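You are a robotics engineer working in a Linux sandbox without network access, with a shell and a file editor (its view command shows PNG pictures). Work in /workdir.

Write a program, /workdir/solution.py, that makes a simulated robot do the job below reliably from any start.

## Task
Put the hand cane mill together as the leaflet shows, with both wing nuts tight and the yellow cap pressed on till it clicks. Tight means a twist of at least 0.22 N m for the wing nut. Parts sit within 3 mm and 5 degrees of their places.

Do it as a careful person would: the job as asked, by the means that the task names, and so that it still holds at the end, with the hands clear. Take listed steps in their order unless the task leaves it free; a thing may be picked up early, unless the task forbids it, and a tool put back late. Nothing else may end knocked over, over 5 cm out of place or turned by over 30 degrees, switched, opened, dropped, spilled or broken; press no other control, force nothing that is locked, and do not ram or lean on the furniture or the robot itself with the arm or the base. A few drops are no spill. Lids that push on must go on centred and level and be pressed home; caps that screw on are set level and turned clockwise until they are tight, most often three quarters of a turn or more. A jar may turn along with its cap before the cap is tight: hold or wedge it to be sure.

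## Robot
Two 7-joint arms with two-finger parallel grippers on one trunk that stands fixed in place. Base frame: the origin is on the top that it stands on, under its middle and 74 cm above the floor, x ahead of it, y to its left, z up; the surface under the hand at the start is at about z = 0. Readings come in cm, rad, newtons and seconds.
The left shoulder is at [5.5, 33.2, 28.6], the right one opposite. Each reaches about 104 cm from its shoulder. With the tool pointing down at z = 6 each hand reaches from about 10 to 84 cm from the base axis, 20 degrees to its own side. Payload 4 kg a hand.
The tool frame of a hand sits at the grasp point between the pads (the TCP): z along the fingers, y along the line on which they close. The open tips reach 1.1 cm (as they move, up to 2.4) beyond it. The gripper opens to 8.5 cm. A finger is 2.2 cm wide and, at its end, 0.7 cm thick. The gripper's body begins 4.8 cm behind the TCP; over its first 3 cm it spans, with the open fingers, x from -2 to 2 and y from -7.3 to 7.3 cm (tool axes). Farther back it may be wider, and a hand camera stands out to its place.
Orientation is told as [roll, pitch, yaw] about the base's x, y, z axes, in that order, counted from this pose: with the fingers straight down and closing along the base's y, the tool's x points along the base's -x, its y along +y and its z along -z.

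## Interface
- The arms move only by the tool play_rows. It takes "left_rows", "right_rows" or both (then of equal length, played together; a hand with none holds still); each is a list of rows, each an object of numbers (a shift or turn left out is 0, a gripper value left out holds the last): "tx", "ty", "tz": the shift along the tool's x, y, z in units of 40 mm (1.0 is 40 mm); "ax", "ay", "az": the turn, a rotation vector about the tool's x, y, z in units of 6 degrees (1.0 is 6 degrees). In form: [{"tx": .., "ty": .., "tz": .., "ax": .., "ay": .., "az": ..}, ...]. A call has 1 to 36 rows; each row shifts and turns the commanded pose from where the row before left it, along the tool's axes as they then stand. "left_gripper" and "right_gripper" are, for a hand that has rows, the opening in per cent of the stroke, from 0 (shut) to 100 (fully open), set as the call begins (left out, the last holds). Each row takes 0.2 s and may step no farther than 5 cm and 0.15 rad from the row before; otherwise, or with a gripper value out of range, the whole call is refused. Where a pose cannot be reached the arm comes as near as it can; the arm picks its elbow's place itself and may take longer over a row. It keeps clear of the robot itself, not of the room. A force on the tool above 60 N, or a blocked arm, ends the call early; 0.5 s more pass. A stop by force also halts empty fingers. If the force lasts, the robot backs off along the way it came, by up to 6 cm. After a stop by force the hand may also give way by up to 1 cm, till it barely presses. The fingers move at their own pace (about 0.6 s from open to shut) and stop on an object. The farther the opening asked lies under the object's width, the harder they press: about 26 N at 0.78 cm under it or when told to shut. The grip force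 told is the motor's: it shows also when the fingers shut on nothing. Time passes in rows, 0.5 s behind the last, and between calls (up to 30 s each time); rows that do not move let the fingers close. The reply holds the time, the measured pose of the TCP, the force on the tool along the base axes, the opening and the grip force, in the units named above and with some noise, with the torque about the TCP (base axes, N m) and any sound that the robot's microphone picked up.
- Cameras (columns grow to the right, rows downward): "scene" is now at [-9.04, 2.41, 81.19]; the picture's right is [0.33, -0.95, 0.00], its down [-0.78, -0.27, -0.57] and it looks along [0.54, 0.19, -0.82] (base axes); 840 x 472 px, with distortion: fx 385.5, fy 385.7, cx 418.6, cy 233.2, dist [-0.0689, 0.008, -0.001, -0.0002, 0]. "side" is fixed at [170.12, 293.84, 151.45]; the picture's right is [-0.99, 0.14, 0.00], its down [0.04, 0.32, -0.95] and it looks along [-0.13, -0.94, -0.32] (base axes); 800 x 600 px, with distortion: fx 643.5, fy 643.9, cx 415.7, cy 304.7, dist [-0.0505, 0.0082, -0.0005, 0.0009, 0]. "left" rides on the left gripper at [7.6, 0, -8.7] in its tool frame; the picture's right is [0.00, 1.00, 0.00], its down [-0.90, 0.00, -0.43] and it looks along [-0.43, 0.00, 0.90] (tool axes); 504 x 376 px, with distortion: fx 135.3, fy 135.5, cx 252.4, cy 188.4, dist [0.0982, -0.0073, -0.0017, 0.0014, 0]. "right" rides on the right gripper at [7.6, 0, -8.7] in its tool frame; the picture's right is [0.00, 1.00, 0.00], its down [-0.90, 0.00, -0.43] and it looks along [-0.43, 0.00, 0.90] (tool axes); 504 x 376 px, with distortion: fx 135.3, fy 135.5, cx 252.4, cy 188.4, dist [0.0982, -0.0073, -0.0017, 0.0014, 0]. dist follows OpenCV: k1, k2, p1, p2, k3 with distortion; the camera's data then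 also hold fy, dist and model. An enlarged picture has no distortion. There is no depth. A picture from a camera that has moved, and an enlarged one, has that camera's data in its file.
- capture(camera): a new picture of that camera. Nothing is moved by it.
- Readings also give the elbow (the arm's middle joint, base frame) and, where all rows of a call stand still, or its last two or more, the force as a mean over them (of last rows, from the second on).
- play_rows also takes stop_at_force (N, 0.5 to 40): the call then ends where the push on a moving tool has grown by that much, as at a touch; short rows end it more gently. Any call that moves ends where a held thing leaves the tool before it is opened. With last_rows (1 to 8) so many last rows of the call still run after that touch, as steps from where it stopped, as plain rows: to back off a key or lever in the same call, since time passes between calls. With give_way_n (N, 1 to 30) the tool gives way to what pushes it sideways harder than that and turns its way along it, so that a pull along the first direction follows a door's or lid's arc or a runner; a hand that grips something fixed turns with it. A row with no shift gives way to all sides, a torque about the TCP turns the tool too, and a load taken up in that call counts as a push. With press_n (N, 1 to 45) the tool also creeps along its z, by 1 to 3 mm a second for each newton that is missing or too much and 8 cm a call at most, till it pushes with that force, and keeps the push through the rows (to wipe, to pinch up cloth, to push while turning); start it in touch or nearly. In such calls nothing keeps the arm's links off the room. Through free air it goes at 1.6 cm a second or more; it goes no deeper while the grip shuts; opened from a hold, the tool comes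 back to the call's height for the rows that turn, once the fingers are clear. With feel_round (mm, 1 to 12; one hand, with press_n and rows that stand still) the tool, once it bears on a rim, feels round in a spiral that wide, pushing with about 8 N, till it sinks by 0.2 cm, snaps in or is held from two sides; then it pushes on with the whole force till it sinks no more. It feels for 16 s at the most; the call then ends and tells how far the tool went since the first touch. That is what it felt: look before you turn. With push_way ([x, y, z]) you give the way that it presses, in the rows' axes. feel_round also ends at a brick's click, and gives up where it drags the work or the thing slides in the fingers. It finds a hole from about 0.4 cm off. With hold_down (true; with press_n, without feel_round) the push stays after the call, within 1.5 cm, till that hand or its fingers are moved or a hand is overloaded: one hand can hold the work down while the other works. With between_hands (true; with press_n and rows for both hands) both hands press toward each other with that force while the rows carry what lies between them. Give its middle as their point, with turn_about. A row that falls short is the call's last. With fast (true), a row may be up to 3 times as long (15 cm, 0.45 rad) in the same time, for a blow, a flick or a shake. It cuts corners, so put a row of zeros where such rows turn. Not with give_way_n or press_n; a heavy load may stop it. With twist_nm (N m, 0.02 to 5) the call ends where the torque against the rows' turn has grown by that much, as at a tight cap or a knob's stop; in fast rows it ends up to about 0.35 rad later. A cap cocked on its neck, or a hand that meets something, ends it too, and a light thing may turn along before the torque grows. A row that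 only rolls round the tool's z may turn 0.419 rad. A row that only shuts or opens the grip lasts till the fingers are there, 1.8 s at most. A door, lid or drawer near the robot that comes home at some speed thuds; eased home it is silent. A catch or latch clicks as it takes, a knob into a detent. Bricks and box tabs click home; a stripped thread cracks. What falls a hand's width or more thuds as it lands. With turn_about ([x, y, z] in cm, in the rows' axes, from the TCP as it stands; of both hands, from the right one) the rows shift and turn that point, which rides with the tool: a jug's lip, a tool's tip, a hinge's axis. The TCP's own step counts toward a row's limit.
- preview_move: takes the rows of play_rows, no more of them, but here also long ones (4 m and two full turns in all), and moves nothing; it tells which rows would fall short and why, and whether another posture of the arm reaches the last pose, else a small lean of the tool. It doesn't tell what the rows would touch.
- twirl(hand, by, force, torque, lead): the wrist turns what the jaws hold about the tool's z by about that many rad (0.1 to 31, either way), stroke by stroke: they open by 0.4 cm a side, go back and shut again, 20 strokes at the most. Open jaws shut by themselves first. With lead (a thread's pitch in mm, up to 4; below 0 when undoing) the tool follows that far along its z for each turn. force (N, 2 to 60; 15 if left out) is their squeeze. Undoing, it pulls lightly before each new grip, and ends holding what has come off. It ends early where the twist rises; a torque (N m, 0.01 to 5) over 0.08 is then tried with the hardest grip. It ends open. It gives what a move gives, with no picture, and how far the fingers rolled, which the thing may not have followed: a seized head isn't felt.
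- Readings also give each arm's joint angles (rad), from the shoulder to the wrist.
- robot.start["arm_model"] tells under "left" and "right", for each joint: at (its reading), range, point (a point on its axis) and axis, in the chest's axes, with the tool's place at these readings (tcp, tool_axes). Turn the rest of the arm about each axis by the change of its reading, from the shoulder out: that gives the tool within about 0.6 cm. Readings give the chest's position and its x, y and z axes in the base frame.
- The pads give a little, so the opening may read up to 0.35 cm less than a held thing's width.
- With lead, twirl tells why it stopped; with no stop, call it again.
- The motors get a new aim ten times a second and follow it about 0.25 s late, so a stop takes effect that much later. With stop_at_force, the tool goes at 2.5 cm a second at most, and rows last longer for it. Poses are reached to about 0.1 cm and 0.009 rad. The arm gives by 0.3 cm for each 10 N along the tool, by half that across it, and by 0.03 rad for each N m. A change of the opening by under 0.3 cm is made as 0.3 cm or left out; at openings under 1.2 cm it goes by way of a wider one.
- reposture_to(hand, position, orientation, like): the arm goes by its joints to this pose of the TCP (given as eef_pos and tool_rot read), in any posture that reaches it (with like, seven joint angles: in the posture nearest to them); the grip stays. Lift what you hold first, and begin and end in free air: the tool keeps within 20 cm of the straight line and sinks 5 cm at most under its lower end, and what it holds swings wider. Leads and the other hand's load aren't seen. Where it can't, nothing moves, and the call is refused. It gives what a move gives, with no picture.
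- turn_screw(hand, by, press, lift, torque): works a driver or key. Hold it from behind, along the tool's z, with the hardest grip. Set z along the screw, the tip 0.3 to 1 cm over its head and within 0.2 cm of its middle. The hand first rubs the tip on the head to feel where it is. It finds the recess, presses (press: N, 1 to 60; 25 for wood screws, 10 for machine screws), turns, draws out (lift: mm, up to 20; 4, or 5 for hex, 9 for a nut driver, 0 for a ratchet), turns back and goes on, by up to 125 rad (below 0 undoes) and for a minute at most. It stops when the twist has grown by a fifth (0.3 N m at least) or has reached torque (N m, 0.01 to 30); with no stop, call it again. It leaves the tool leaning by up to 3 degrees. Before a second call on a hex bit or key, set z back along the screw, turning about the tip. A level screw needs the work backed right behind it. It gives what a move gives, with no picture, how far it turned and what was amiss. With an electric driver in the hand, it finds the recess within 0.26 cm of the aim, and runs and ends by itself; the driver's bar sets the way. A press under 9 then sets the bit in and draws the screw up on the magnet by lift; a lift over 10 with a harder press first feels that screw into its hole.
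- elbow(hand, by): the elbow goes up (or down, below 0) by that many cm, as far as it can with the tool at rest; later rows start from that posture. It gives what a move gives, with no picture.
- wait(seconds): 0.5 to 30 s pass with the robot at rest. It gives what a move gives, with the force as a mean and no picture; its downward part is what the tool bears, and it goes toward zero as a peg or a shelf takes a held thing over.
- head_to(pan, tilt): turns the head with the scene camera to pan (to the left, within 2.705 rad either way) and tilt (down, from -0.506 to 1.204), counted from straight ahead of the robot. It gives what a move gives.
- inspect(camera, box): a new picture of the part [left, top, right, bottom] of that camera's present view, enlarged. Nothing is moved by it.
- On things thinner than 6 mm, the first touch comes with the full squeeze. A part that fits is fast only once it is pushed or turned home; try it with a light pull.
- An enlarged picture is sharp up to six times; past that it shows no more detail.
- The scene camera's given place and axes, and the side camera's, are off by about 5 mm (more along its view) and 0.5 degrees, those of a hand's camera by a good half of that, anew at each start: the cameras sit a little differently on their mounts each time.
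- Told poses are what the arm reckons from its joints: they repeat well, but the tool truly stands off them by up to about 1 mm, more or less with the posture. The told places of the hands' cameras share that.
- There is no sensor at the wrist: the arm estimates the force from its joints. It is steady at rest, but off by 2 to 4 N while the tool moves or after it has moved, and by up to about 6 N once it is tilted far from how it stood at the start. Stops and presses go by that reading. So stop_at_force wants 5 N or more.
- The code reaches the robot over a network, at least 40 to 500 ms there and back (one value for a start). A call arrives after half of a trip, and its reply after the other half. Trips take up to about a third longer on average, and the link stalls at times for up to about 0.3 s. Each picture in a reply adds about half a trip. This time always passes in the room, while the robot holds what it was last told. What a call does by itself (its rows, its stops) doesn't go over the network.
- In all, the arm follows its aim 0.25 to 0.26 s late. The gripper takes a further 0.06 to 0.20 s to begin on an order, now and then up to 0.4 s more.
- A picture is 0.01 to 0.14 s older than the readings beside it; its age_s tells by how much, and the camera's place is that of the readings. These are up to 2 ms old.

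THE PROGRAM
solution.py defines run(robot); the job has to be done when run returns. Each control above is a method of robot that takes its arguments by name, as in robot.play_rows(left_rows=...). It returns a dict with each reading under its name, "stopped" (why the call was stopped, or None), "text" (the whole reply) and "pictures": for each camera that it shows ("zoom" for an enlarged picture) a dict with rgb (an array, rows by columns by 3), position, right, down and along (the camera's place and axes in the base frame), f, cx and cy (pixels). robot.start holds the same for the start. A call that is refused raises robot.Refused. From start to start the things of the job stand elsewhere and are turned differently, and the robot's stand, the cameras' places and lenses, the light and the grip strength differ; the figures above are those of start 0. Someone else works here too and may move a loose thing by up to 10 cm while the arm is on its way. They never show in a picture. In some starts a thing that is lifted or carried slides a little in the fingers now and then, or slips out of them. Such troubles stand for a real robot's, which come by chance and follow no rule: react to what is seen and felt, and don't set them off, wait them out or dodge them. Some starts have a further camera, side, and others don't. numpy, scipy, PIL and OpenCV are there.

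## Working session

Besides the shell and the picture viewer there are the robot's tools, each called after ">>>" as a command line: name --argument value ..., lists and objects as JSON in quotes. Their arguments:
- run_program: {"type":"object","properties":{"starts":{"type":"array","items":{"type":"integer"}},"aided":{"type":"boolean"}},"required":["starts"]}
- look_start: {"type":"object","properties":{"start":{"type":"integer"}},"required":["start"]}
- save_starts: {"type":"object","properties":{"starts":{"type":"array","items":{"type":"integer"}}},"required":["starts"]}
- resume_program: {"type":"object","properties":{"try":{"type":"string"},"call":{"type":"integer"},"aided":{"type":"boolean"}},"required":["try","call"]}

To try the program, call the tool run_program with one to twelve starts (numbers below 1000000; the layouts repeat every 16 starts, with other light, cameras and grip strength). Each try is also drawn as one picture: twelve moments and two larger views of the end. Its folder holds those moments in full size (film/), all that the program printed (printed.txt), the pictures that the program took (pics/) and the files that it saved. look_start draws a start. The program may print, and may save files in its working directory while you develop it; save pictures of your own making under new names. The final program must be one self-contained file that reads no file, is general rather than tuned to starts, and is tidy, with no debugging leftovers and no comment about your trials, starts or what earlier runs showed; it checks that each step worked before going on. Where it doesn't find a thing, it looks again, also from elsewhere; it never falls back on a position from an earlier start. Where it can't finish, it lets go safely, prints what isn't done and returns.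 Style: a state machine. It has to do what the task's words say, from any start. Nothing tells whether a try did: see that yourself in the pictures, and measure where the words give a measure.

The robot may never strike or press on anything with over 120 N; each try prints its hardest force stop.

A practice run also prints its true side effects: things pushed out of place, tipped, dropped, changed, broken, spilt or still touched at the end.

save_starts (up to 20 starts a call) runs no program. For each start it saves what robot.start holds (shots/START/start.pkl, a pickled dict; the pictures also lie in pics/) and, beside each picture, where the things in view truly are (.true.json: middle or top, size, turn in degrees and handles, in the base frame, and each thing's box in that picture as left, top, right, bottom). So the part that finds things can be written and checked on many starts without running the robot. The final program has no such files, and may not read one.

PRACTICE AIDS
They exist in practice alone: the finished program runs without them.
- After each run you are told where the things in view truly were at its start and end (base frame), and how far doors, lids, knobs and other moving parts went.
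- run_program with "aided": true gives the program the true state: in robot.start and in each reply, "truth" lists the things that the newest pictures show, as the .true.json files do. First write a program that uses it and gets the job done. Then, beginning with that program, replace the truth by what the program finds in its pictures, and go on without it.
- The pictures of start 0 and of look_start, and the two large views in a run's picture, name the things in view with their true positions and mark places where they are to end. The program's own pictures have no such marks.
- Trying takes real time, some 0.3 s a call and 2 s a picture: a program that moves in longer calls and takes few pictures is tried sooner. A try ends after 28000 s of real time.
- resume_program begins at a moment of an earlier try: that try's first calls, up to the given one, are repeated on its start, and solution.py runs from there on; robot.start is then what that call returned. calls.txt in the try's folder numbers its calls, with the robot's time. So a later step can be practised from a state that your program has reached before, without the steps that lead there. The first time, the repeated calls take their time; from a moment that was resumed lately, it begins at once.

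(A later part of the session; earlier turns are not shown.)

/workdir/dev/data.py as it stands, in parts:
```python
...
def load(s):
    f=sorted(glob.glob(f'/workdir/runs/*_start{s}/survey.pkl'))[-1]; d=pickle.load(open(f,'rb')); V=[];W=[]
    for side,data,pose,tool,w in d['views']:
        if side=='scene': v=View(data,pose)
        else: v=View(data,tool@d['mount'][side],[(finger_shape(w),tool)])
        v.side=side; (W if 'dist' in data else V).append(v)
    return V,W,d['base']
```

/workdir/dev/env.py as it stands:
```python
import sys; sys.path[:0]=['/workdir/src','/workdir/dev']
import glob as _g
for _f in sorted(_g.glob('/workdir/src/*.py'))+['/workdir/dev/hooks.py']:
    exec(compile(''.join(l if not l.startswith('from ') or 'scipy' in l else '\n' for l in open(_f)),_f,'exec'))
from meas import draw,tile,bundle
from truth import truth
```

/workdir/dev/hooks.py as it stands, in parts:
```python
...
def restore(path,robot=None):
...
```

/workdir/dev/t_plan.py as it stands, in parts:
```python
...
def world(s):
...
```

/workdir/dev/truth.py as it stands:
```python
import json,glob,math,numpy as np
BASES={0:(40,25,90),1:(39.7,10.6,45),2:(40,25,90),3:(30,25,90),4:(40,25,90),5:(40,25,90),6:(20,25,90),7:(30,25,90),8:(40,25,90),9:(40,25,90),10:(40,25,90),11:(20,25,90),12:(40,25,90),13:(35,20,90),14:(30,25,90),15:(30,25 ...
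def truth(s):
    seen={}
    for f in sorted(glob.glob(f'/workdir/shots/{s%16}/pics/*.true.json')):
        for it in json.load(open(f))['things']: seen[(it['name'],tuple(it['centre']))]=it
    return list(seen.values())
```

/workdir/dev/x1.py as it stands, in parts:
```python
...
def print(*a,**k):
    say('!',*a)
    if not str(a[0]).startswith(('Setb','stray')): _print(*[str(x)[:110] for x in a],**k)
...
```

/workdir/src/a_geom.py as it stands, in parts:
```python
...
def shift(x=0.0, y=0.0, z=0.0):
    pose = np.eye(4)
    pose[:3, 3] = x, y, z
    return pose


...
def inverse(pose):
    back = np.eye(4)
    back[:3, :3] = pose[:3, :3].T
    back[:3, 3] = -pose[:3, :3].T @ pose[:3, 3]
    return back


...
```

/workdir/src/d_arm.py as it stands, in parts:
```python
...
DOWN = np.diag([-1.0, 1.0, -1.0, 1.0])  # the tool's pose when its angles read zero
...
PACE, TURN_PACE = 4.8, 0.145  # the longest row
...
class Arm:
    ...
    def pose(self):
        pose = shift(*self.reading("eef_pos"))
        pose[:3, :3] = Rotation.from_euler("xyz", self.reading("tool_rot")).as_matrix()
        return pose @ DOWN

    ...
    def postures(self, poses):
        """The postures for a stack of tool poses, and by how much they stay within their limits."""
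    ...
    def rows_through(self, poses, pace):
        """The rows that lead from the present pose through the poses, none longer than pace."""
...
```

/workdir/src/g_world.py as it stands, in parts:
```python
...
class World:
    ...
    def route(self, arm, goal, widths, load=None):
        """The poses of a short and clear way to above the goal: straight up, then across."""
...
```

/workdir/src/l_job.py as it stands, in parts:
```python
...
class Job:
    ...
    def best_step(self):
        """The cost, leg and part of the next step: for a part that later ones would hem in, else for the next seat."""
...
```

>>> run_program --starts '[17,18,19,21,22,23]'

```text
start 17: the program ran to its end; ended at 1848 s after 836 calls; force stops 2, the hardest at 62 N; side effects: none; picture: runs/039_start17/film.png
truly, at the start (base frame, cm): flanged bush middle [23.2, -32.1, 1.3], turned -171.0 degrees; flanged bush middle [33.4, -20.5, 1.3], turned 101.0 degrees; flanged bush middle [29.2, -5.2, 1.3], turned -36.0 degrees; flanged bush middle [13.3, -23.3, 1.3], turned 6.0 degrees; flanged bush middle [15.9, 5.4, 1.3], turned 118.0 degrees; flanged bush middle [23.4, -27.9, 1.3], turned -86.0 degrees; short-shaft roller middle [17.0, 18.7, 7.7], turned 111.0 degrees; gear middle [54.7, 4.4, 1.2], turned -128.0 degrees; long-shaft roller middle [44.9, -6.2, 9.4], turned -173.0 degrees; gear middle [70.0, 17.2, 1.2], turned 131.0 degrees; short-shaft roller middle [25.9, -18.1, 2.6], turned -126.0 degrees; gear middle [57.2, 49.9, 1.2], turned 84.0 degrees; bearing plate middle [40.1, 24.6, 0.7], turned -139.0 degrees; crank middle [64.1, 43.6, 3.9], turned -112.0 degrees; cane guide middle [54.9, 37.5, 4.5], turned 140.0 degrees; wing nut middle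 [87.6, 33.4, 0.7], turned 39.0 degrees
truly, at the end (base frame, cm): flanged bush middle [35.0, 6.7, 4.6], turned 146.0 degrees; flanged bush middle [38.9, 10.6, 15.6], turned 22.0 degrees; flanged bush middle [42.8, 14.5, 4.6], turned -9.0 degrees; flanged bush middle [35.0, 6.7, 15.6], turned -84.0 degrees; flanged bush middle [39.0, 10.7, 4.6], turned 112.0 degrees; flanged bush middle [42.8, 14.6, 15.6], turned 172.0 degrees; short-shaft roller middle [35.0, 6.6, 11.5], turned -31.0 degrees; gear middle [35.0, 6.6, 18.0], turned 20.0 degrees; long-shaft roller middle [39.0, 10.7, 13.2], turned -147.0 degrees; gear middle [39.0, 10.6, 18.0], turned 93.0 degrees; short-shaft roller middle [42.8, 14.6, 11.5], turned 16.0 degrees; gear middle [42.9, 14.7, 18.0], turned 77.0 degrees; bearing plate middle [38.9, 10.6, 14.9], turned -135.0 degrees; crank middle [59.7, 1.6, 1.2], turned -160.0 degrees; cane guide middle [40.1, 5.5, 7.7], turned -134.0 degrees; wing nut middle [47.7, 19.4, 16.8], turned -40.0 degrees
The mill is put together.

start 18: the program ran to its end; ended at 1416 s after 642 calls; force stops 0; side effects: none; picture: runs/039_start18/film.png
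truly, at the start (base frame, cm): flanged bush middle [43.4, 4.9, 1.3], turned -1.0 degrees; flanged bush middle [59.6, -23.6, 1.3], turned 90.0 degrees; flanged bush middle [47.0, -13.2, 1.3], turned -23.0 degrees; flanged bush middle [31.0, 23.9, 1.3], turned 165.0 degrees; flanged bush middle [49.9, 6.8, 1.3], turned -32.0 degrees; flanged bush middle [36.5, -25.5, 1.3], turned 127.0 degrees; short-shaft roller middle [20.2, 5.2, 7.7], turned 170.0 degrees; gear middle [32.9, 46.6, 1.2], turned 70.0 degrees; long-shaft roller middle [51.7, -21.8, 9.4], turned -81.0 degrees; gear middle [42.2, 49.8, 1.2], turned -49.0 degrees; short-shaft roller middle [54.9, -12.8, 7.7], turned 96.0 degrees; gear middle [56.5, 32.4, 1.2], turned -57.0 degrees; bearing plate middle [57.1, 9.1, 0.7], turned -94.0 degrees; crank middle [56.1, 61.8, 3.9], turned 30.0 degrees; cane guide middle [22.1, 25.1, 4.5], turned 47.0 degrees; wing nut middle [50.0, 53.2, 0.7], turned 113.0 degrees
truly, at the end (base frame, cm): flanged bush middle [39.9, 30.4, 4.6], turned 67.0 degrees; flanged bush middle [40.0, 24.9, 15.6], turned 113.0 degrees; flanged bush middle [40.0, 19.5, 15.6], turned 68.0 degrees; flanged bush middle [40.0, 30.4, 15.6], turned -97.0 degrees; flanged bush middle [40.0, 25.0, 4.6], turned -38.0 degrees; flanged bush middle [40.0, 19.5, 4.6], turned 113.0 degrees; short-shaft roller middle [39.9, 30.4, 11.5], turned -120.0 degrees; gear middle [32.9, 46.6, 1.2], turned 70.0 degrees; long-shaft roller middle [40.0, 25.0, 13.2], turned 121.0 degrees; gear middle [42.2, 49.8, 1.2], turned -49.0 degrees; short-shaft roller middle [40.0, 19.5, 11.5], turned 135.0 degrees; gear middle [56.5, 32.4, 1.2], turned -57.0 degrees; bearing plate middle [40.0, 24.9, 14.9], turned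 90.0 degrees; crank middle [56.1, 61.8, 3.9], turned 30.0 degrees; cane guide middle [44.5, 22.2, 7.7], turned 90.0 degrees; wing nut middle [40.0, 37.5, 17.3], turned 96.0 degrees
Not fitted: wing nut, gear, gear, gear, crank, cap

start 19: the program ran to its end; ended at 1626 s after 651 calls; force stops 8, the hardest at 281 N; side effects: none; picture: runs/039_start19/film.png
truly, at the start (base frame, cm): flanged bush middle [48.0, 12.2, 1.3], turned -68.0 degrees; flanged bush middle [41.2, 7.6, 1.3], turned 126.0 degrees; flanged bush middle [46.1, -23.0, 1.3], turned -33.0 degrees; flanged bush middle [16.3, 1.9, 1.3], turned -48.0 degrees; flanged bush middle [50.1, -15.8, 1.3], turned -103.0 degrees; flanged bush middle [15.5, -26.1, 1.3], turned -96.0 degrees; short-shaft roller middle [35.8, -9.9, 7.7], turned -76.0 degrees; gear middle [41.4, 54.7, 1.2], turned -180.0 degrees; long-shaft roller middle [16.2, 18.1, 9.4], turned 100.0 degrees; gear middle [32.8, 65.2, 1.2], turned -100.0 degrees; short-shaft roller middle [46.8, -6.9, 7.7], turned -102.0 degrees; gear middle [16.1, 27.6, 1.2], turned -172.0 degrees; bearing plate middle [42.6, 35.2, 0.7], turned 88.0 degrees; crank middle [18.9, 40.0, 3.9], turned -67.0 degrees; cane guide middle [30.8, 57.7, 4.5], turned -1.0 degrees; wing nut middle [21.7, 71.1, 0.7], turned 38.0 degrees
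truly, at the end (base frame, cm): flanged bush middle [32.7, 19.1, 6.1], turned 30.0 degrees; flanged bush middle [26.3, 28.7, 4.6], turned -171.0 degrees; flanged bush middle [30.0, 30.6, 4.6], turned -126.0 degrees; flanged bush middle [30.0, 19.5, 15.6], turned -79.0 degrees; flanged bush middle [30.0, 25.1, 15.6], turned 92.0 degrees; flanged bush middle [30.0, 30.6, 15.6], turned -67.0 degrees; short-shaft roller middle [36.1, 12.0, 6.3], turned 15.0 degrees; gear middle [30.0, 19.4, 18.0], turned 6.0 degrees; long-shaft roller middle [16.0, 16.8, 2.6], turned 137.0 degrees; gear middle [30.0, 25.1, 18.0], turned 120.0 degrees; short-shaft roller middle [30.0, 30.5, 11.5], turned -58.0 degrees; gear middle [30.0, 30.6, 18.0], turned 54.0 degrees; bearing plate middle [30.0, 25.1, 14.9], turned -90.0 degrees; crank middle [42.3, -1.4, 6.7], turned 135.0 degrees; cane guide middle [34.5, 22.3, 7.7], turned -90.0 degrees; wing nut middle [30.0, 12.5, 16.8], turned 126.0 degrees
Not fitted: crank, cap

start 21: the program ran to its end; ended at 1500 s after 710 calls; force stops 0; side effects: none; picture: runs/039_start21/film.png
truly, at the start (base frame, cm): flanged bush middle [61.4, -5.0, 1.3], turned 93.0 degrees; flanged bush middle [31.0, 21.1, 1.3], turned -146.0 degrees; flanged bush middle [62.8, 28.7, 1.3], turned -120.0 degrees; flanged bush middle [48.5, 5.2, 1.3], turned -77.0 degrees; flanged bush middle [50.4, 22.5, 1.3], turned 51.0 degrees; flanged bush middle [57.7, 5.4, 1.3], turned -141.0 degrees; short-shaft roller middle [45.5, -29.6, 2.6], turned 7.0 degrees; gear middle [43.7, 45.3, 1.2], turned 43.0 degrees; long-shaft roller middle [25.2, 7.4, 9.4], turned 86.0 degrees; gear middle [31.8, 34.8, 1.2], turned -89.0 degrees; short-shaft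 roller middle [54.5, -10.1, 7.7], turned -21.0 degrees; gear middle [53.9, 74.1, 1.2], turned -67.0 degrees; bearing plate middle [56.5, 25.0, 0.7], turned 90.0 degrees; crank middle [36.8, 65.0, 3.9], turned 111.0 degrees; cane guide middle [47.2, 56.0, 4.5], turned -154.0 degrees; wing nut middle [32.9, 76.9, 0.7], turned -106.0 degrees
truly, at the end (base frame, cm): flanged bush middle [40.0, 25.0, 15.6], turned -44.0 degrees; flanged bush middle [40.0, 30.6, 15.6], turned -50.0 degrees; flanged bush middle [40.0, 19.5, 4.6], turned 45.0 degrees; flanged bush middle [40.0, 25.0, 4.6], turned -37.0 degrees; flanged bush middle [40.0, 19.5, 15.6], turned 22.0 degrees; flanged bush middle [40.0, 30.5, 4.6], turned 83.0 degrees; short-shaft roller middle [39.9, 30.5, 11.5], turned 179.0 degrees; gear middle [40.0, 19.5, 18.0], turned -114.0 degrees; long-shaft roller middle [40.0, 24.9, 13.2], turned 175.0 degrees; gear middle [39.9, 30.6, 18.0], turned -121.0 degrees; short-shaft roller middle [40.0, 19.5, 11.5], turned 60.0 degrees; gear middle [40.0, 24.9, 18.0], turned -66.0 degrees; bearing plate middle [40.0, 25.0, 14.9], turned 90.0 degrees; crank middle [52.6, 33.1, 1.4], turned -119.0 degrees; cane guide middle [44.6, 22.2, 7.7], turned -90.0 degrees; wing nut middle [40.0, 37.5, 16.8], turned -173.0 degrees
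Not fitted: crank, cap

start 22: the program ran to its end; ended at 285 s after 133 calls; force stops 0; side effects: none; picture: runs/039_start22/film.png
truly, at the start (base frame, cm): flanged bush middle [26.7, 2.0, 1.3], turned -22.0 degrees; flanged bush middle [10.1, 14.0, 1.3], turned -170.0 degrees; flanged bush middle [31.7, -7.2, 1.3], turned -145.0 degrees; flanged bush middle [31.5, -15.6, 1.3], turned 44.0 degrees; flanged bush middle [40.1, -4.6, 1.3], turned -161.0 degrees; flanged bush middle [25.2, -11.1, 1.3], turned -140.0 degrees; short-shaft roller middle [5.9, -19.9, 7.7], turned -90.0 degrees; gear middle [27.6, 44.9, 1.2], turned -73.0 degrees; long-shaft roller middle [34.4, 3.3, 9.4], turned -119.0 degrees; gear middle [41.1, 52.2, 1.2], turned -157.0 degrees; short-shaft roller middle [22.1, -26.2, 7.7], turned -106.0 degrees; gear middle [16.0, 48.9, 1.2], turned -100.0 degrees; bearing plate middle [33.8, 23.0, 0.7], turned 91.0 degrees; crank middle [9.7, 57.2, 3.9], turned 180.0 degrees; cane guide middle [17.1, 75.9, 4.5], turned 58.0 degrees; wing nut middle [30.6, 79.4, 0.7], turned 5.0 degrees
truly, at the end (base frame, cm): flanged bush middle [26.7, 2.0, 1.3], turned -22.0 degrees; flanged bush middle [20.1, 25.0, 4.6], turned -155.0 degrees; flanged bush middle [20.1, 30.5, 4.6], turned 120.0 degrees; flanged bush middle [31.5, -15.6, 1.3], turned 44.0 degrees; flanged bush middle [20.0, 19.5, 4.6], turned -67.0 degrees; flanged bush middle [25.2, -11.1, 1.3], turned -140.0 degrees; short-shaft roller middle [5.9, -19.9, 7.7], turned -90.0 degrees; gear middle [27.6, 44.9, 1.2], turned -73.0 degrees; long-shaft roller middle [30.2, 12.8, 2.6], turned 178.0 degrees; gear middle [41.1, 52.2, 1.2], turned -157.0 degrees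; short-shaft roller middle [22.1, -26.2, 7.7], turned -106.0 degrees; gear middle [16.0, 48.9, 1.2], turned -100.0 degrees; bearing plate middle [34.3, 23.1, 0.7], turned 93.0 degrees; crank middle [9.7, 57.2, 3.9], turned 180.0 degrees; cane guide middle [24.5, 22.3, 7.7], turned -90.0 degrees; wing nut middle [30.6, 79.4, 0.7], turned 5.0 degrees
Not fitted: long roller, short roller, short roller, plate, bush, bush, bush, wing nut, wing nut, gear, gear,

start 23: the program ran to its end; ended at 1186 s after 583 calls; force stops 0; side effects: none; picture: runs/039_start23/film.png
truly, at the start (base frame, cm): flanged bush middle [39.8, 5.1, 1.3], turned 81.0 degrees; flanged bush middle [39.1, -2.1, 1.3], turned -174.0 degrees; flanged bush middle [50.9, -10.4, 1.3], turned -167.0 degrees; flanged bush middle [18.2, 11.8, 1.3], turned -176.0 degrees; flanged bush middle [45.4, 14.0, 1.3], turned -89.0 degrees; flanged bush middle [8.2, 8.7, 1.3], turned -26.0 degrees; short-shaft roller middle [47.9, 5.2, 7.7], turned -144.0 degrees; gear middle [20.6, 26.4, 1.2], turned -95.0 degrees; long-shaft roller middle [41.1, -8.8, 9.4], turned 83.0 degrees; gear middle [40.2, 55.9, 1.2], turned 179.0 degrees; short-shaft roller middle [35.4, -20.3, 7.7], turned -88.0 degrees; gear middle [26.9, 43.9, 1.2], turned -58.0 degrees; bearing plate middle [45.8, 34.8, 0.7], turned 68.0 degrees; crank middle [44.8, 72.9, 3.9], turned 72.0 degrees; cane guide middle [29.3, 69.1, 4.5], turned -78.0 degrees; wing nut middle [33.5, 79.3, 0.7], turned 24.0 degrees
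truly, at the end (base frame, cm): flanged bush middle [30.0, 24.9, 15.6], turned -23.0 degrees; flanged bush middle [30.0, 30.5, 4.6], turned 9.0 degrees; flanged bush middle [30.0, 25.0, 4.6], turned 180.0 degrees; flanged bush middle [30.1, 19.5, 15.6], turned -130.0 degrees; flanged bush middle [30.0, 19.5, 4.6], turned 158.0 degrees; flanged bush middle [29.9, 30.5, 15.6], turned 22.0 degrees; short-shaft roller middle [30.1, 19.5, 11.5], turned -45.0 degrees; gear middle [20.6, 26.5, 1.2], turned -94.0 degrees; long-shaft roller middle [30.0, 24.9, 13.2], turned 114.0 degrees; gear middle [30.0, 24.9, 18.0], turned 60.0 degrees; short-shaft roller middle [29.9, 30.5, 11.5], turned -55.0 degrees; gear middle [30.1, 19.5, 18.0], turned 126.0 degrees; bearing plate middle [30.1, 24.9, 14.9], turned -90.0 degrees; crank middle [44.8, 72.9, 3.9], turned 72.0 degrees; cane guide middle [34.5, 22.2, 7.7], turned 90.0 degrees; wing nut middle [30.0, 37.5, 16.8], turned -175.0 degrees
Not fitted: gear, crank, cap
```

```bash
cd /workdir && python3 dev/sum.py 039
```

```text
039_start17 calls 834 t1806.20: [148 s3] feel>-.04; [178 s5] stopped in row 4 (right hand): the held thing left; [178 s5] short roller is not in fingers; [191 s5] stopped in row 6 (right hand): the force on the to; [191 s5] right arm was stopped in row 6 (right hand): force on tool p; [268 s7] feel>-.10; [405 s11] feel>.48; [481 s12] stopped in row 4 (left hand): the held thing left ; [481 s12] wing nut is not in fingers; [545 s12] feel>.65; [685 s16] feel>2.7; [691 s16] feel>2.7; [701 s16] feel>3.5; [710 s16] stopped in row 2 (left hand): the force on the too; [711 s16] feel>.79; [717 s16] feel>.38; [727 s16] feel>2.2; [733 s16] feel>.82; [737 s16] heard: thud; [753 s17] feel>1.2; [760 s17] feel>1.1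; [770 s17] feel>1.2; [778 s17] feel>1.1; [788 s17] feel>1.3; [795 s17] feel>1.1; [797 s17] cap does not go in; [834 s17] sits 0.89 [.06 .02 .33; [834 s17] The mill is put together.
039_start18 calls 640 t1409.70: [137 s3] cane guide lies another way; [152 s3] feel>.01; [407 s12] stopped in row 19 (left hand): the held thing left; [407 s12] left arm was stopped in row 19 (left hand): held thing left ; [459 s12] feel>.91; [467 s12] wing nut does not get tight; [640 s12] Not fitted: wing nut, gear, gear, gear, crank, cap
039_start19 calls 645 t1467.70: [158 s3] feel>-.04; [209 s6] stopped in row 6 (left hand): the force on the too; [209 s6] left arm was stopped in row 6 (left hand): force on tool pas; [253 s7] feel>3.0; [256 s7] feel>1.2; [259 s7] feel>-.22; [435 s12] wing nut lies another way; [596 s16] stopped in row 5 (right hand): the force on the to; [596 s16] right arm was stopped in row 5 (right hand): force on tool p; [598 s16] twisted; [600 s16] right arm did not get there; [603 s16] twisted; [605 s16] right arm did not get there; [608 s16] twisted; [612 s16] stopped in row 10 (right hand): the force on the t; [612 s16] right arm was stopped in row 10 (right hand): force on tool ; [614 s16] stopped in row 3 (right hand): the force on the to; [614 s16] right arm was stopped in row 3 (right hand): force on tool p; [616 s16] twisted; [618 s16] right arm did not get there; [621 s16] twisted; [623 s16] right arm did not get there; [626 s16] twisted; [630 s16] stopped in row 10 (right hand): the force on the t; [630 s16] right arm was stopped in row 10 (right hand): force on tool ; [632 s16] stopped in row 3 (right hand): the force on the to; [632 s16] right arm was stopped in row 3 (right hand): force on tool p; [634 s16] stopped in row 3 (right hand): the force on the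 to; [634 s16] right arm was stopped in row 3 (right han
039_start21 calls 708 t1490.20: [180 s6] feel>2.0; [190 s6] feel>.05; [231 s7] feel>-.12; [297 s10] feel>-.09; [330 s11] heard: thud; [330 s11] stopped in row 11 (right hand): the held thing lef; [330 s11] right arm was stopped in row 11 (right hand): held thing lef; [352 s11] stopped in row 4 (right hand): the held thing left; [352 s11] wing nut is not in fingers; [579 s13] heard: thud; [579 s13] stopped in row 5 (left hand): the held thing left ; [579 s13] left arm was stopped in row 5 (left hand): held thing left t; [621 s15] twisted; [623 s15] right arm did not get there; [626 s15] twisted; [657 s15] heard: thud; [657 s15] stopped in row 12 (left hand): the held thing left; [657 s15] left arm was stopped in row 12 (left hand): held thing left ; [692 s16] feel>3.3; [695 s16] feel>.68; [701 s16] feel>.06; [703 s16] heard: thud; [705 s16] sits 0.64 [.03 .06 1.3; [705 s16] crank sits too high; [708 s16] crank lies another way; [708 s16] Not fitted: crank, cap
039_start22 calls 131 t277.80: [131 s4] Not fitted: long roller, short roller, short roller, plate, 
039_start23 calls 581 t1137.80: [306 s11] feel>.63; [527 s15] twisted; [529 s15] right arm did not get there; [533 s15] twisted; [543 s15] twisted; [543 s15] it found no way there; nothing moved; [546 s15] twisted; [546 s15] it found no way there; nothing moved; [549 s15] twisted; [549 s15] it found no way there; nothing moved; [552 s15] twisted; [552 s15] it found no way there; nothing moved; [555 s15] twisted; [555 s15] it found no way there; nothing moved; [558 s15] twisted; [558 s15] it found no way there; nothing moved; [561 s15] twisted; [561 s15] it found no way there; nothing moved; [564 s15] twisted; [564 s15] it found no way there; nothing moved; [567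 s15] twisted; [567 s15] it found no way there; nothing moved; [570 s15] twisted; [570 s15] it found no way there; nothing moved; [573 s15] twisted; [573 s15] it found no way there; nothing moved; [576 s15] twisted; [579 s15] heard: thud; [581 s15] twisted; [581 s15] Not fitted: gear, crank, cap
```

```bash
cd /workdir && sed -n '/^5[6-9][0-9] CHOOSE 1[56] /,$p' runs/039_start19/log.txt | cut -c1-260 | head -50; sed -n '/^20[0-9] /p' runs/039_start19/log.txt | cut -c1-250; sed -n '590,600p' runs/039_start19/calls.txt | cut -c1-200; ls runs/039_start19/film
```

```text
564 CHOOSE 15 gear 3.50 ('gear', '[16.1 27.7 1.2]', 'right', False, 20, 0, None) 1414.50
569 sight 0.92 [.00 .16 .00 -.00 .00 43.3]
570 down [-.01 .00 -.01 .49 -.00 -.53]
573 check 0.90 [.03 .04 -.05 -.04 -.03 -.01] 2.29 -0.40
576 check 0.81 [.01 -.00 .00 -.04 -.32 -.07] 2.29 -2.50
576 aim 0.67 [.00 .10 .11 .00 .00 .01]
580 line 3 [-.08 .06 .03 .15 .06 -.20]
581 lower True 2.01
582 wiggle None [-.02 -.04 .27 .46 .12 -.56]
583 check 0.82 [.00 .00 -.01 -.11 -.61 .38] 2.29 2.30
584 lower True -0.05
587 sits 0.87 [-.04 -.07 -.04 .11 .12 -.77]
587 CHOOSE 16 crank 7.69 ('crank', '[18.5 40.9 1.4]', 'right', False, 20, 0, 0) 1467.70
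590 sight 0.91 [.03 .01 -.00 -.00 -.00 .01]
591 down [-.05 .05 .03 -.26 .09 -.14]
594 check 0.72 [-.22 -.02 -.13 -.65 26.2 -.04] 2.64 -0.60
596 * 1493.4 stopped in row 5 (right hand): the force on the tool passed its limit at 72 N (the readings are from after the stop); the commanded pose is now the measured one
! Setback: the right arm was stopped in row 5 (right hand): the force on the tool passed its limit at 72 N (the readings are from after the stop); the commanded pose is now the measured one
! strayed [-0.5   0.69  6.03] [-0.01 -0.01  0.  ] [ 0.64  0.67 -0.14  1.67  0.02  0.79  1.59] [ 0.72  0.57  1.62  0.1   0.96 -1.69]
598 twisted right [.64 .67 -.14 1.7 .02 .79 1.6] [40.8 1.4 8.9]
600 untwisted [.72 .43 .00 1.2 -.09 1.5 1.6] [41.0 .92 35.0]
! strayed [-2.56  0.55 32.15] [-0.   -0.01  0.  ] [ 0.73  0.67 -0.01  1.67 -0.1   0.8   1.69] [ 0.72  0.42  0.99  0.09  1.73 -1.62]
! Setback: the right arm did not get there
! strayed [-0.43 -0.43  2.89] [ 0.    0.01 -0.  ] [ 0.69  0.61 -0.04  1.67 -0.09  0.88  1.7 ] [ 0.72  0.57  1.62  0.1   0.96 -1.69]
603 twisted right [.69 .61 -.04 1.7 -.09 .88 1.7] [40.1 .47 12.1]
605 untwisted [.70 .41 -.02 1.1 -.09 1.6 1.6] [40.2 .35 38.1]
! strayed [-3.14  0.25 35.64] [ 0.   -0.01 -0.  ] [ 0.73  0.67  0.    1.67 -0.1   0.8   1.7 ] [ 0.72  0.44  0.85  0.09  1.85 -1.61]
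! Setback: the right arm did not get there
! strayed [-0.34 -0.23  2.74] [-0.    0.01  0.01] [ 0.7   0.61 -0.02  1.66 -0.11  0.88  1.7 ] [ 0.72  0.57  1.62  0.1   0.96 -1.69]
608 twisted right [.70 .61 -.02 1.7 -.11 .88 1.7] [40.2 .67 12.2]
610 untwisted [.70 .41 -.02 1.1 -.09 1.6 1.6] [40.2 .59 38.0]
612 * 1532.3 stopped in row 10 (right hand): the force on the tool passed its limit at 223 N (the readings are from after the stop); the commanded pose is now the measured one
! Setback: the right arm was stopped in row 10 (right hand): the force on the tool passed its limit at 223 N (the readings are from after the stop); the commanded pose is now the measured one
614 * 1536.5 stopped in row 3 (right hand): the force on the tool passed its limit at 241 N (the readings are from after the stop); the commanded pose is now the measured one
! Setback: the right arm was stopped in row 3 (right hand): the force on the tool passed its limit at 241 N (the readings are from after the stop); the commanded pose is now the measured one
! strayed [-0.36  0.34  6.29] [-0. -0. -0.] [ 0.69  0.67 -0.06  1.68 -0.07  0.8   1.67] [ 0.72  0.57  1.62  0.1   0.96 -1.69]
616 twisted right [.69 .67 -.06 1.7 -.07 .80 1.7] [40.5 1.3 8.7]
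618 untwisted [.72 .41 -.00 1.2 -.08 1.5 1.6] [40.2 .78 35.2]
! strayed [-2.64  0.22 32.21] [ 0.   -0.01  0.  ] [ 0.73  0.67 -0.    1.68 -0.1   0.8   1.7 ] [ 0.72  0.42  0.99  0.09  1.73 -1.62]
! Setback: the right arm did not get there
! strayed [-0.37 -0.33  2.72] [ 0.    0.01 -0.  ] [ 0.69  0.61 -0.03  1.66 -0.1   0.89  1.71] [ 0.72  0.57  1.62  0.1   0.96 -1.69]
621 twisted right [.69 .61 -.03 1.7 -.10 .89 1.7] [40.2 .57 12.3]
623 untwisted [.69 .41 -.03 1.1 -.09 1.6 1.6] [40.2 .53 38.0]
! strayed [-3.12  0.33 35.67] [-0.   -0.01  0.  ] [ 0.72  0.67 -0.01  1.68 -0.1   0.8   1.69] [ 0.72  0.44  0.85  0.09  1.85 -1.61]
! Setback: the right arm did not get there
! strayed [-0.37 -0.32  2.7 ] [-0.    0.01  0.  ] [ 0.69  0.6  -0.04  1.67 -0.09  0.87  1.7 ] [ 0.72  0.57  1.62  0.1   0.96 -1.69]
626 twisted right [.69 .60 -.04 1.7 -.09 .87 1.7] [40.2 .58 12.3]
628 untwisted [.69 .41 -.04 1.1 -.08 1.6 1.6] [40.4 .64 38.0]
630 * 1574.6 stopped in row 10 (right hand): the force on the tool passed its limit at 265 N (the readings are from after the stop); the commanded pose is now the measured one
! Setback: the right arm was stopped in row 10 (right hand): the force on the tool passed its limit at 265 N (the readings are from after the stop); the commanded pose is now the measured one
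203 sight 0.87 [.03 -.04 .00 -.00 .00 -.00]
203 longness short roller -43.28
204 down [-.07 -.00 -.03 .01 -.19 .05]
207 check 0.87 [.02 -.03 -.05 -.16 -.72 .41] 1.13 -6.40
209 * 509.4 stopped in row 6 (left hand): the force on the tool passed its limit at 70 N (the readings are from after the stop); the commanded pose is now the measured one
590 1474.5 s inspect
591 1479.7 s play_rows
592 1481.2 s play_rows
593 1483.1 s play_rows
594 1483.5 s inspect
595 1491.7 s play_rows
596 1493.4 s play_rows
597 1496.3 s play_rows
598 1498.0 s play_rows
599 1500.5 s play_rows
600 1501.9 s reposture_to
00_0s.png
01_32s.png
02_114s.png
03_168s.png
04_253s.png
05_358s.png
06_563s.png
07_792s.png
08_980s.png
09_1148s.png
10_1422s.png
11_1626s.png
```

View /workdir/runs/039_start19/film.png

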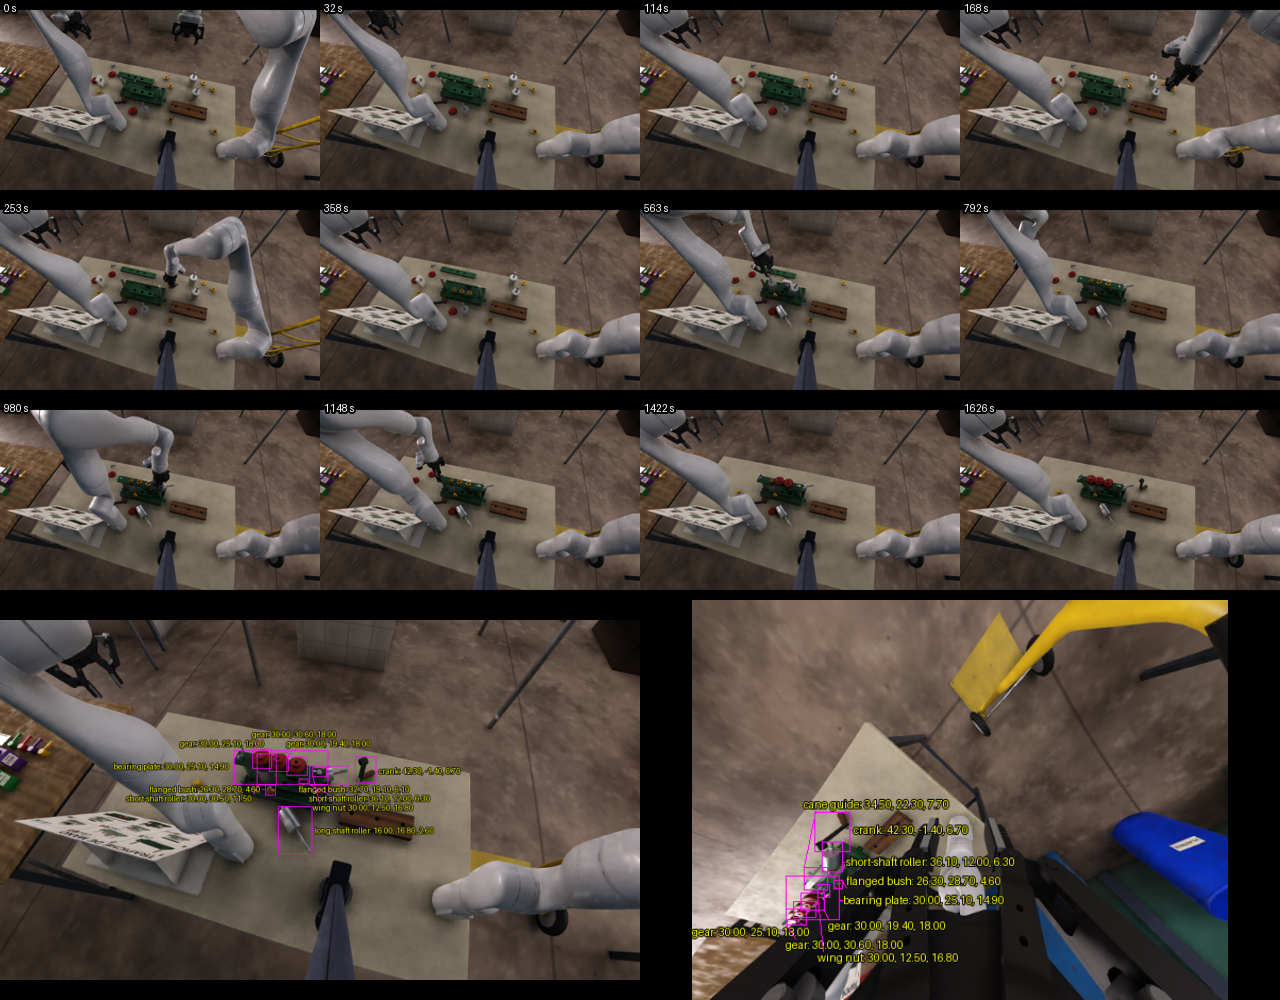

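```bash
cd /workdir && sed -n '/CHOOSE 4 /,/CHOOSE 8 /p' runs/039_start19/log.txt | cut -c1-170 | head -60; ls runs/039_start19/ | grep jpg | sed -n '/^1[6-9]/p;/^2[0-3]/p' | tr '\n' ' '; cat dev/mont.py
```

```text
163 CHOOSE 4 long roller 0.32 ('long roller', '[16.2 18.1 7.7]', 'right', False, 20, 0, None) 396.60
168 sight 0.69 [.07 .03 .00 .00 -.00 .00]
168 longness long roller 57.59
169 down [.02 -.05 -.01 -.43 .01 -.00]
172 check 0.75 [.06 -.04 -.10 .04 -.43 -.28] 1.13 -4.20
175 check 0.80 [-.01 -.00 .03 .29 .24 .19] 1.13 -3.10
175 aim 0.87 [.04 -.00 .07 -.00 -.00 .05]
176 line 1 [-.02 .01 .05 -.22 .36 .13]
177 lower False 0.04
180 sits 0.78 [.00 .05 .11 -.01 -.15 -2.0]
180 CHOOSE 5 short roller 0.03 ('short roller', '[35.8 -9.9 7.7]', 'right', False, 0, 0, None) 438.40
183 sight 0.85 [-.02 .01 .00 .00 -.00 .00]
183 longness short roller -65.04
184 down [.07 -.02 -.01 .00 -.20 .32]
187 check 0.85 [.04 -.06 -.08 .30 -.71 -.27] 1.13 -5.10
190 check 0.84 [-.02 -.02 .01 .02 -.18 -.22] 0.99 -4.10
190 aim 0.83 [-.01 .06 .10 -.00 .00 -.15]
194 line 3 [.00 -.03 -.04 .10 -.41 .52]
195 lower False -0.00
198 sits 0.84 [-.02 -.00 .06 .49 .20 -.25]
198 CHOOSE 6 short roller 0.25 ('short roller', '[46.7 -6.8 7.7]', 'left', False, 20, 0, None) 477.30
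203 sight 0.87 [.03 -.04 .00 -.00 .00 -.00]
203 longness short roller -43.28
204 down [-.07 -.00 -.03 .01 -.19 .05]
207 check 0.87 [.02 -.03 -.05 -.16 -.72 .41] 1.13 -6.40
209 * 509.4 stopped in row 6 (left hand): the force on the tool passed its limit at 70 N (the readings are from after the stop); the commanded pose is now the measured on
! Setback: the left arm was stopped in row 6 (left hand): the force on the tool passed its limit at 70 N (the readings are from after the stop); the commanded pose is now
212 check 0.86 [.03 .00 -.45 .46 -3.0 .01] 0.99 -5.50
212 aim 0.75 [-.04 -.06 -.05 .00 .00 .26]
213 line 1 [.03 -.01 .08 .20 -.27 .01]
214 lower True 0.08
217 sight 0.89 [.05 .02 -.00 -.00 .00 .00]
217 longness short roller -55.11
217 CHOOSE 6 short roller 0.27 ('short roller', '[26.1 -16.6 8.4]', 'left', False, 20, 0, None) 524.90
219 elbow 8.9 [25.18 12.09 59.7 ] [ 0.85  0.74 -0.35  1.04 -0.08  1.54  2.02]
221 sight 0.73 [.06 .03 .00 -.00 -.00 .00]
221 longness short roller -103.39
222 down [-.05 .04 -.03 -.19 .49 -.01]
225 check 0.67 [.06 .03 -.02 .56 -.42 -1.1] 0.99 -5.00
228 check 0.74 [.03 .02 -.03 -.06 -.12 1.1] 0.99 -6.10
228 aim 0.41 [-.00 .08 .13 -.00 .00 .47]
230 line 2 [-.00 -.01 -.01 -.62 .45 .61]
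231 lower True -0.03
234 sits 0.76 [.02 .01 -.02 .39 -.08 -1.0]
234 CHOOSE 7 plate 2.97 ('plate', '[48.2 35.2 .70]', 'left', False, 20, 0, None) 563.20
237 sight 0.97 [.03 .05 -.00 .00 .00 -.02]
238 down [-.01 .02 .03 -.20 -.18 .29]
241 check 0.91 [.00 .01 .08 .06 .17 -.05] 4.41 -4.40
244 check 0.89 [.01 -.01 -.06 -.07 -.27 .01] 4.41 -2.60
244 aim 0.75 [.09 .13 -.02 -.00 -.00 -.27]
245 line 1 [-.04 .00 -.04 -.51 -.21 -.15]
246 lower False 3.88
247 check 0.82 [.07 .00 .03 .08 -5.9 -.00] 4.41 -0.70
247 aim 0.59 [.01 -.01 .07 -.00 -.00 -.29]
251 line 3 [.01 .15 .06 1.6 .04 .30]
252 lower True 3.14
253 feel it sank and bears again, or is held from two  [.09 .14 3.0 1.1 -1.8 2.1]
254 check 0.84 [.11 .01 .06 -.10 -14.2 -.05] 4.41 -3.20
255 lower True 2.86
256 feel it sank and bears again, or is held from two  [.43 -.06 1.2 -15.0 -2.5 4.7]
163_sits.jpg 168_sight.jpg 172_check.jpg 175_aim.jpg 175_check.jpg 180_sits.jpg 183_sight.jpg 187_check.jpg 190_aim.jpg 190_check.jpg 198_sits.jpg 203_sight.jpg 207_check.jpg 212_aim.jpg 212_check.jpg 217_sight.jpg 221_sight.jpg 225_check.jpg 228_aim.jpg 228_check.jpg 234_sits.jpg 237_sight.jpg import sys
from PIL import Image, ImageDraw
def mont(files,out,cols=2,scale=1.0,label=True):
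    ims=[Image.open(f).convert('RGB') for f in files]
    ims=[i.resize((int(i.width*scale),int(i.height*scale)),Image.LANCZOS) if scale!=1 else i for i in ims]
    w=max(i.width for i in ims); h=max(i.height for i in ims)
    M=Image.new('RGB',(w*cols,h*((len(ims)+cols-1)//cols)))
    for k,i in enumerate(ims):
        if label: ImageDraw.Draw(i).text((3,3),files[k].split('/')[-1],fill=(0,255,255))
        M.paste(i,((k%cols)*w,(k//cols)*h))
    M.save(out)
if __name__=='__main__':
    mont(sys.argv[4:],sys.argv[1],int(sys.argv[2]),float(sys.argv[3]))
```

```bash
cd /workdir && cat > dev/t_route.py <<'E'
exec(open('/workdir/dev/env.py').read())
class FR:
    start=pickle.load(open('/workdir/shots/3/start.pkl','rb'))
job=restore('runs/039_start19/job198.pkl',FR)
cost,leg,th=job.best_step()
view,items=restore('runs/039_start19/207_check.pkl')
tool=view.screens[0][1]; th.pose=items[0][1]
arm=leg.arm; R=job.rig.link.readings
R['left_eef_pos']=tool[:3,3]; R['left_tool_rot']=Rotation.from_matrix((tool@inverse(DOWN))[:3,:3]).as_euler('xyz')
p=arm.postures(tool)[0]; R['left_joint angles']=[0]*6+[p[5]]
grasp=inverse(th.pose)@tool
goal=shift(z=4)@leg.end@grasp
way=job.world.route(arm,goal,[1.1,1.1],th)
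print(len(arm.rows_through(way,PACE)))
for w in way+[goal]: print(w[:3,3],(w@inverse(grasp))[:3,3],(w@inverse(grasp))[:3,2],arm.postures(w)[0])
for t in job.world.seated: print(t.kind.name,t.pose[:3,3])
E
python3 dev/t_route.py; sed -n '207,212p' runs/039_start19/calls.txt
```

```text
19
[46.69 -6.44 41.  ] [46.734 -6.942 25.135] [-0.003  0.007  1.   ] [-0.618  0.459  0.991 -0.282  1.485 -2.194]
[46.69 -6.44 41.  ] [46.734 -6.942 25.135] [-0.003  0.007  1.   ] [-0.618  0.459  0.991 -0.282  1.485 -2.194]
[46.69 -6.44 41.  ] [46.734 -6.942 25.135] [-0.003  0.007  1.   ] [-0.618  0.459  0.991 -0.282  1.485 -2.194]
[47.193 -1.688 41.16 ] [47.38  -1.816 25.289] [-0.013 -0.016  1.   ] [-0.541  0.415  1.048 -0.28   1.513 -2.072]
[47.183  2.927 41.291] [47.459  3.114 25.421] [-0.02  -0.036  0.999] [-0.464  0.37   1.105 -0.277  1.54  -1.949]
[46.687  7.349 41.391] [47.004  7.786 25.527] [-0.024 -0.052  0.998] [-0.387  0.326  1.162 -0.275  1.567 -1.827]
[45.738 11.528 41.46 ] [46.055 12.143 25.602] [-0.025 -0.063  0.998] [-0.311  0.281  1.218 -0.272  1.595 -1.705]
[44.376 15.417 41.497] [44.66  16.137 25.642] [-0.024 -0.069  0.997] [-0.234  0.237  1.275 -0.269  1.622 -1.583]
[42.645 18.976 41.5  ] [42.868 19.722 25.646] [-0.021 -0.07   0.997] [-0.157  0.193  1.332 -0.267  1.649 -1.461]
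[40.592 22.17  41.47 ] [40.737 22.862 25.612] [-0.017 -0.067  0.998] [-0.08   0.148  1.389 -0.264  1.677 -1.339]
[38.269 24.97  41.405] [38.324 25.526 25.542] [-0.013 -0.058  0.998] [-0.003  0.104  1.446 -0.262  1.704 -1.217]
[35.729 27.353 41.306] [35.692 27.692 25.436] [-0.008 -0.044  0.999] [ 0.073  0.059  1.502 -0.259  1.731 -1.095]
[33.028 29.305 41.171] [32.905 29.346 25.298] [-0.004 -0.024  1.   ] [ 0.15   0.015  1.559 -0.257  1.759 -0.973]
[30.223 30.817 41.   ] [30.028 30.481 25.131] [-0. -0.  1.] [ 0.227 -0.03   1.616 -0.254  1.786 -0.85 ]
[30.223 30.817 41.   ] [30.028 30.481 25.131] [-0. -0.  1.] [ 0.227 -0.03   1.616 -0.254  1.786 -0.85 ]
[30.223 30.817 23.669] [30.028 30.481  7.8  ] [-0. -0.  1.] [ 0.227  0.099  2.067 -0.264  1.224 -0.703]
bush [30.031 24.981  3.3  ]
bush [30.034 19.481  3.3  ]
bush [30.028 30.481  3.3  ]
cane guide [34.532 22.233  3.2  ]
long roller [30.031 24.981  3.8  ]
short roller [30.034 19.481  3.8  ]
207 502.0 s inspect
208 507.4 s play_rows
209 509.4 s play_rows
210 514.6 s play_rows
211 516.5 s play_rows
212 516.8 s inspect
```

```bash
cd /workdir && cut -c1-150 runs/039_start22/log.txt | grep -v ' line \| check \| down \| lower ' | head -50; echo; sed -n '/CHOOSE 15 /,$p' runs/039_start23/log.txt | cut -c1-190 | head -22
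```

```text
5 base 0.86
65 survey 17 18 [] [0.84, 0.85]
65 CHOOSE 0 bush 1.79 ('bush', '[10.0 13.9 1.5]', 'right', False, 20, 0, None) 158.20
68 sight 0.91 [.08 .07 -.00 -.00 .00 .00]
75 aim 0.90 [.09 .03 -.13 .00 -.00 -.02]
82 sits 0.91 [.06 -.03 .13 -.15 -.43 .93]
82 CHOOSE 1 bush 0.63 ('bush', '[40.0 -4.6 1.5]', 'right', False, 20, 0, None) 183.90
84 elbow 4.4 [ 23.8  -17.79  63.59] [ 0.73  0.58  0.43  1.72 -0.61  1.13 -0.8 ]
86 sight 0.87 [.01 .12 .00 .00 .00 -.00]
93 aim 0.89 [-.04 -.06 -.10 -.00 .00 -.06]
99 sits 0.96 [.09 .07 .11 -.31 .19 -.89]
99 CHOOSE 2 bush 0.47 ('bush', '[31.6 -7.2 1.5]', 'right', False, 20, 0, None) 217.10
102 sight 0.87 [.04 -.03 -.00 -.00 .00 .00]
109 aim 0.89 [-.00 .09 -.02 -.00 .00 .27]
114 sits 0.97 [.08 -.00 .06 .32 .14 -2.5]
114 CHOOSE 3 cane guide 1.02 ('cane guide', '[17.1 75.8 4.5]', 'left', False, 22, 0, None) 240.80
119 sight 0.83 [.11 -.00 -.00 .00 -.00 .12]
126 aim 0.86 [-.09 .08 .03 .00 -.00 -.17]
131 sits 0.97 [.02 -.01 -.02 -.01 .92 -.26]
131 CHOOSE 4 long roller inf ('long roller', '[-4.6 42.4 2.6]', 'left', False, 90, 1, None) 277.80
! Not fitted: long roller, short roller, short roller, plate, bush, bush, bush, wing nut, wing nut, gear, gear, gear, crank, cap

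523 CHOOSE 15 gear 6.71 ('gear', '[20.5 26.4 1.2]', 'right', False, 0, 0, 0) 1113.90
! strayed [-0.06 -0.03 10.06] [-0. -0. -0.] [ 1.16  0.84 -0.4   0.97  0.3   1.38  1.55] [ 1.33  0.79  0.7  -0.    1.66 -1.72]
527 twisted right [1.2 .84 -.40 .97 .30 1.4 1.6] [20.6 26.3 19.9]
529 untwisted [1.3 .85 -.03 .35 .03 1.9 1.7] [20.5 26.3 36.6]
! strayed [-0.02  0.01 14.98] [-0. -0. -0.] [ 1.32  0.81 -0.03  0.98  0.03  1.36  1.71] [ 1.33  0.83  0.46 -0.    1.86 -1.72]
! Setback: the right arm did not get there
531 CHOOSE 15 gear 6.71 ('gear', '[20.5 26.4 1.2]', 'right', False, 0, 0, 0) 1137.80
! strayed [-0.02  0.02 -0.01] [-0. -0. -0.] [ 1.63  0.87  0.74  1.   -0.55  1.44  2.03] [ 1.33  0.81  0.98 -0.    1.36 -1.72]
533 twisted right [1.6 .87 .74 1.00 -.55 1.4 2.0] [20.5 26.4 20.0]
535 untwisted [1.3 .85 .02 .35 -.02 1.9 1.7] [20.6 26.4 36.5]
538 sight 0.91 [.05 .02 -.00 .00 .00 -.30]
539 down [-.01 -.02 .01 .17 -.32 .16]
542 check 0.83 [-.01 .00 .01 .01 .21 -.01] 2.28 -4.20
! strayed [25.74 21.71  1.73] [0.01 0.   0.09] [ 1.43  0.83  0.24  1.01 -0.17  1.33  1.82] [ 0.75  0.66  1.27 -0.    1.21 -2.39]
543 twisted right [1.4 .83 .24 1.0 -.17 1.3 1.8] [20.6 26.5 18.2]
! Setback: it found no way there; nothing moved
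! strayed [-31.72  11.47   6.93] [0.01 0.   2.19] [ 1.43  0.83  0.24  1.01 -0.17  1.33  1.82] [0.75 0.63 1.16 0.01 1.36 1.79]
546 twisted right [1.4 .83 .24 1.0 -.17 1.3 1.8] [20.6 26.5 18.3]
! Setback: it found no way there; nothing moved
! strayed [-31.72  11.47   6.93] [0.01 0.   2.19] [ 1.43  0.83  0.24  1.01 -0.17  1.33  1.82] [0.75 0.63 1.16 0.01 1.36 1.79]
549 twisted right [1.4 .83 .24 1.0 -.17 1.3 1.8] [20.6 26.5 18.3]
! Setback: it found no way there; nothing moved
```

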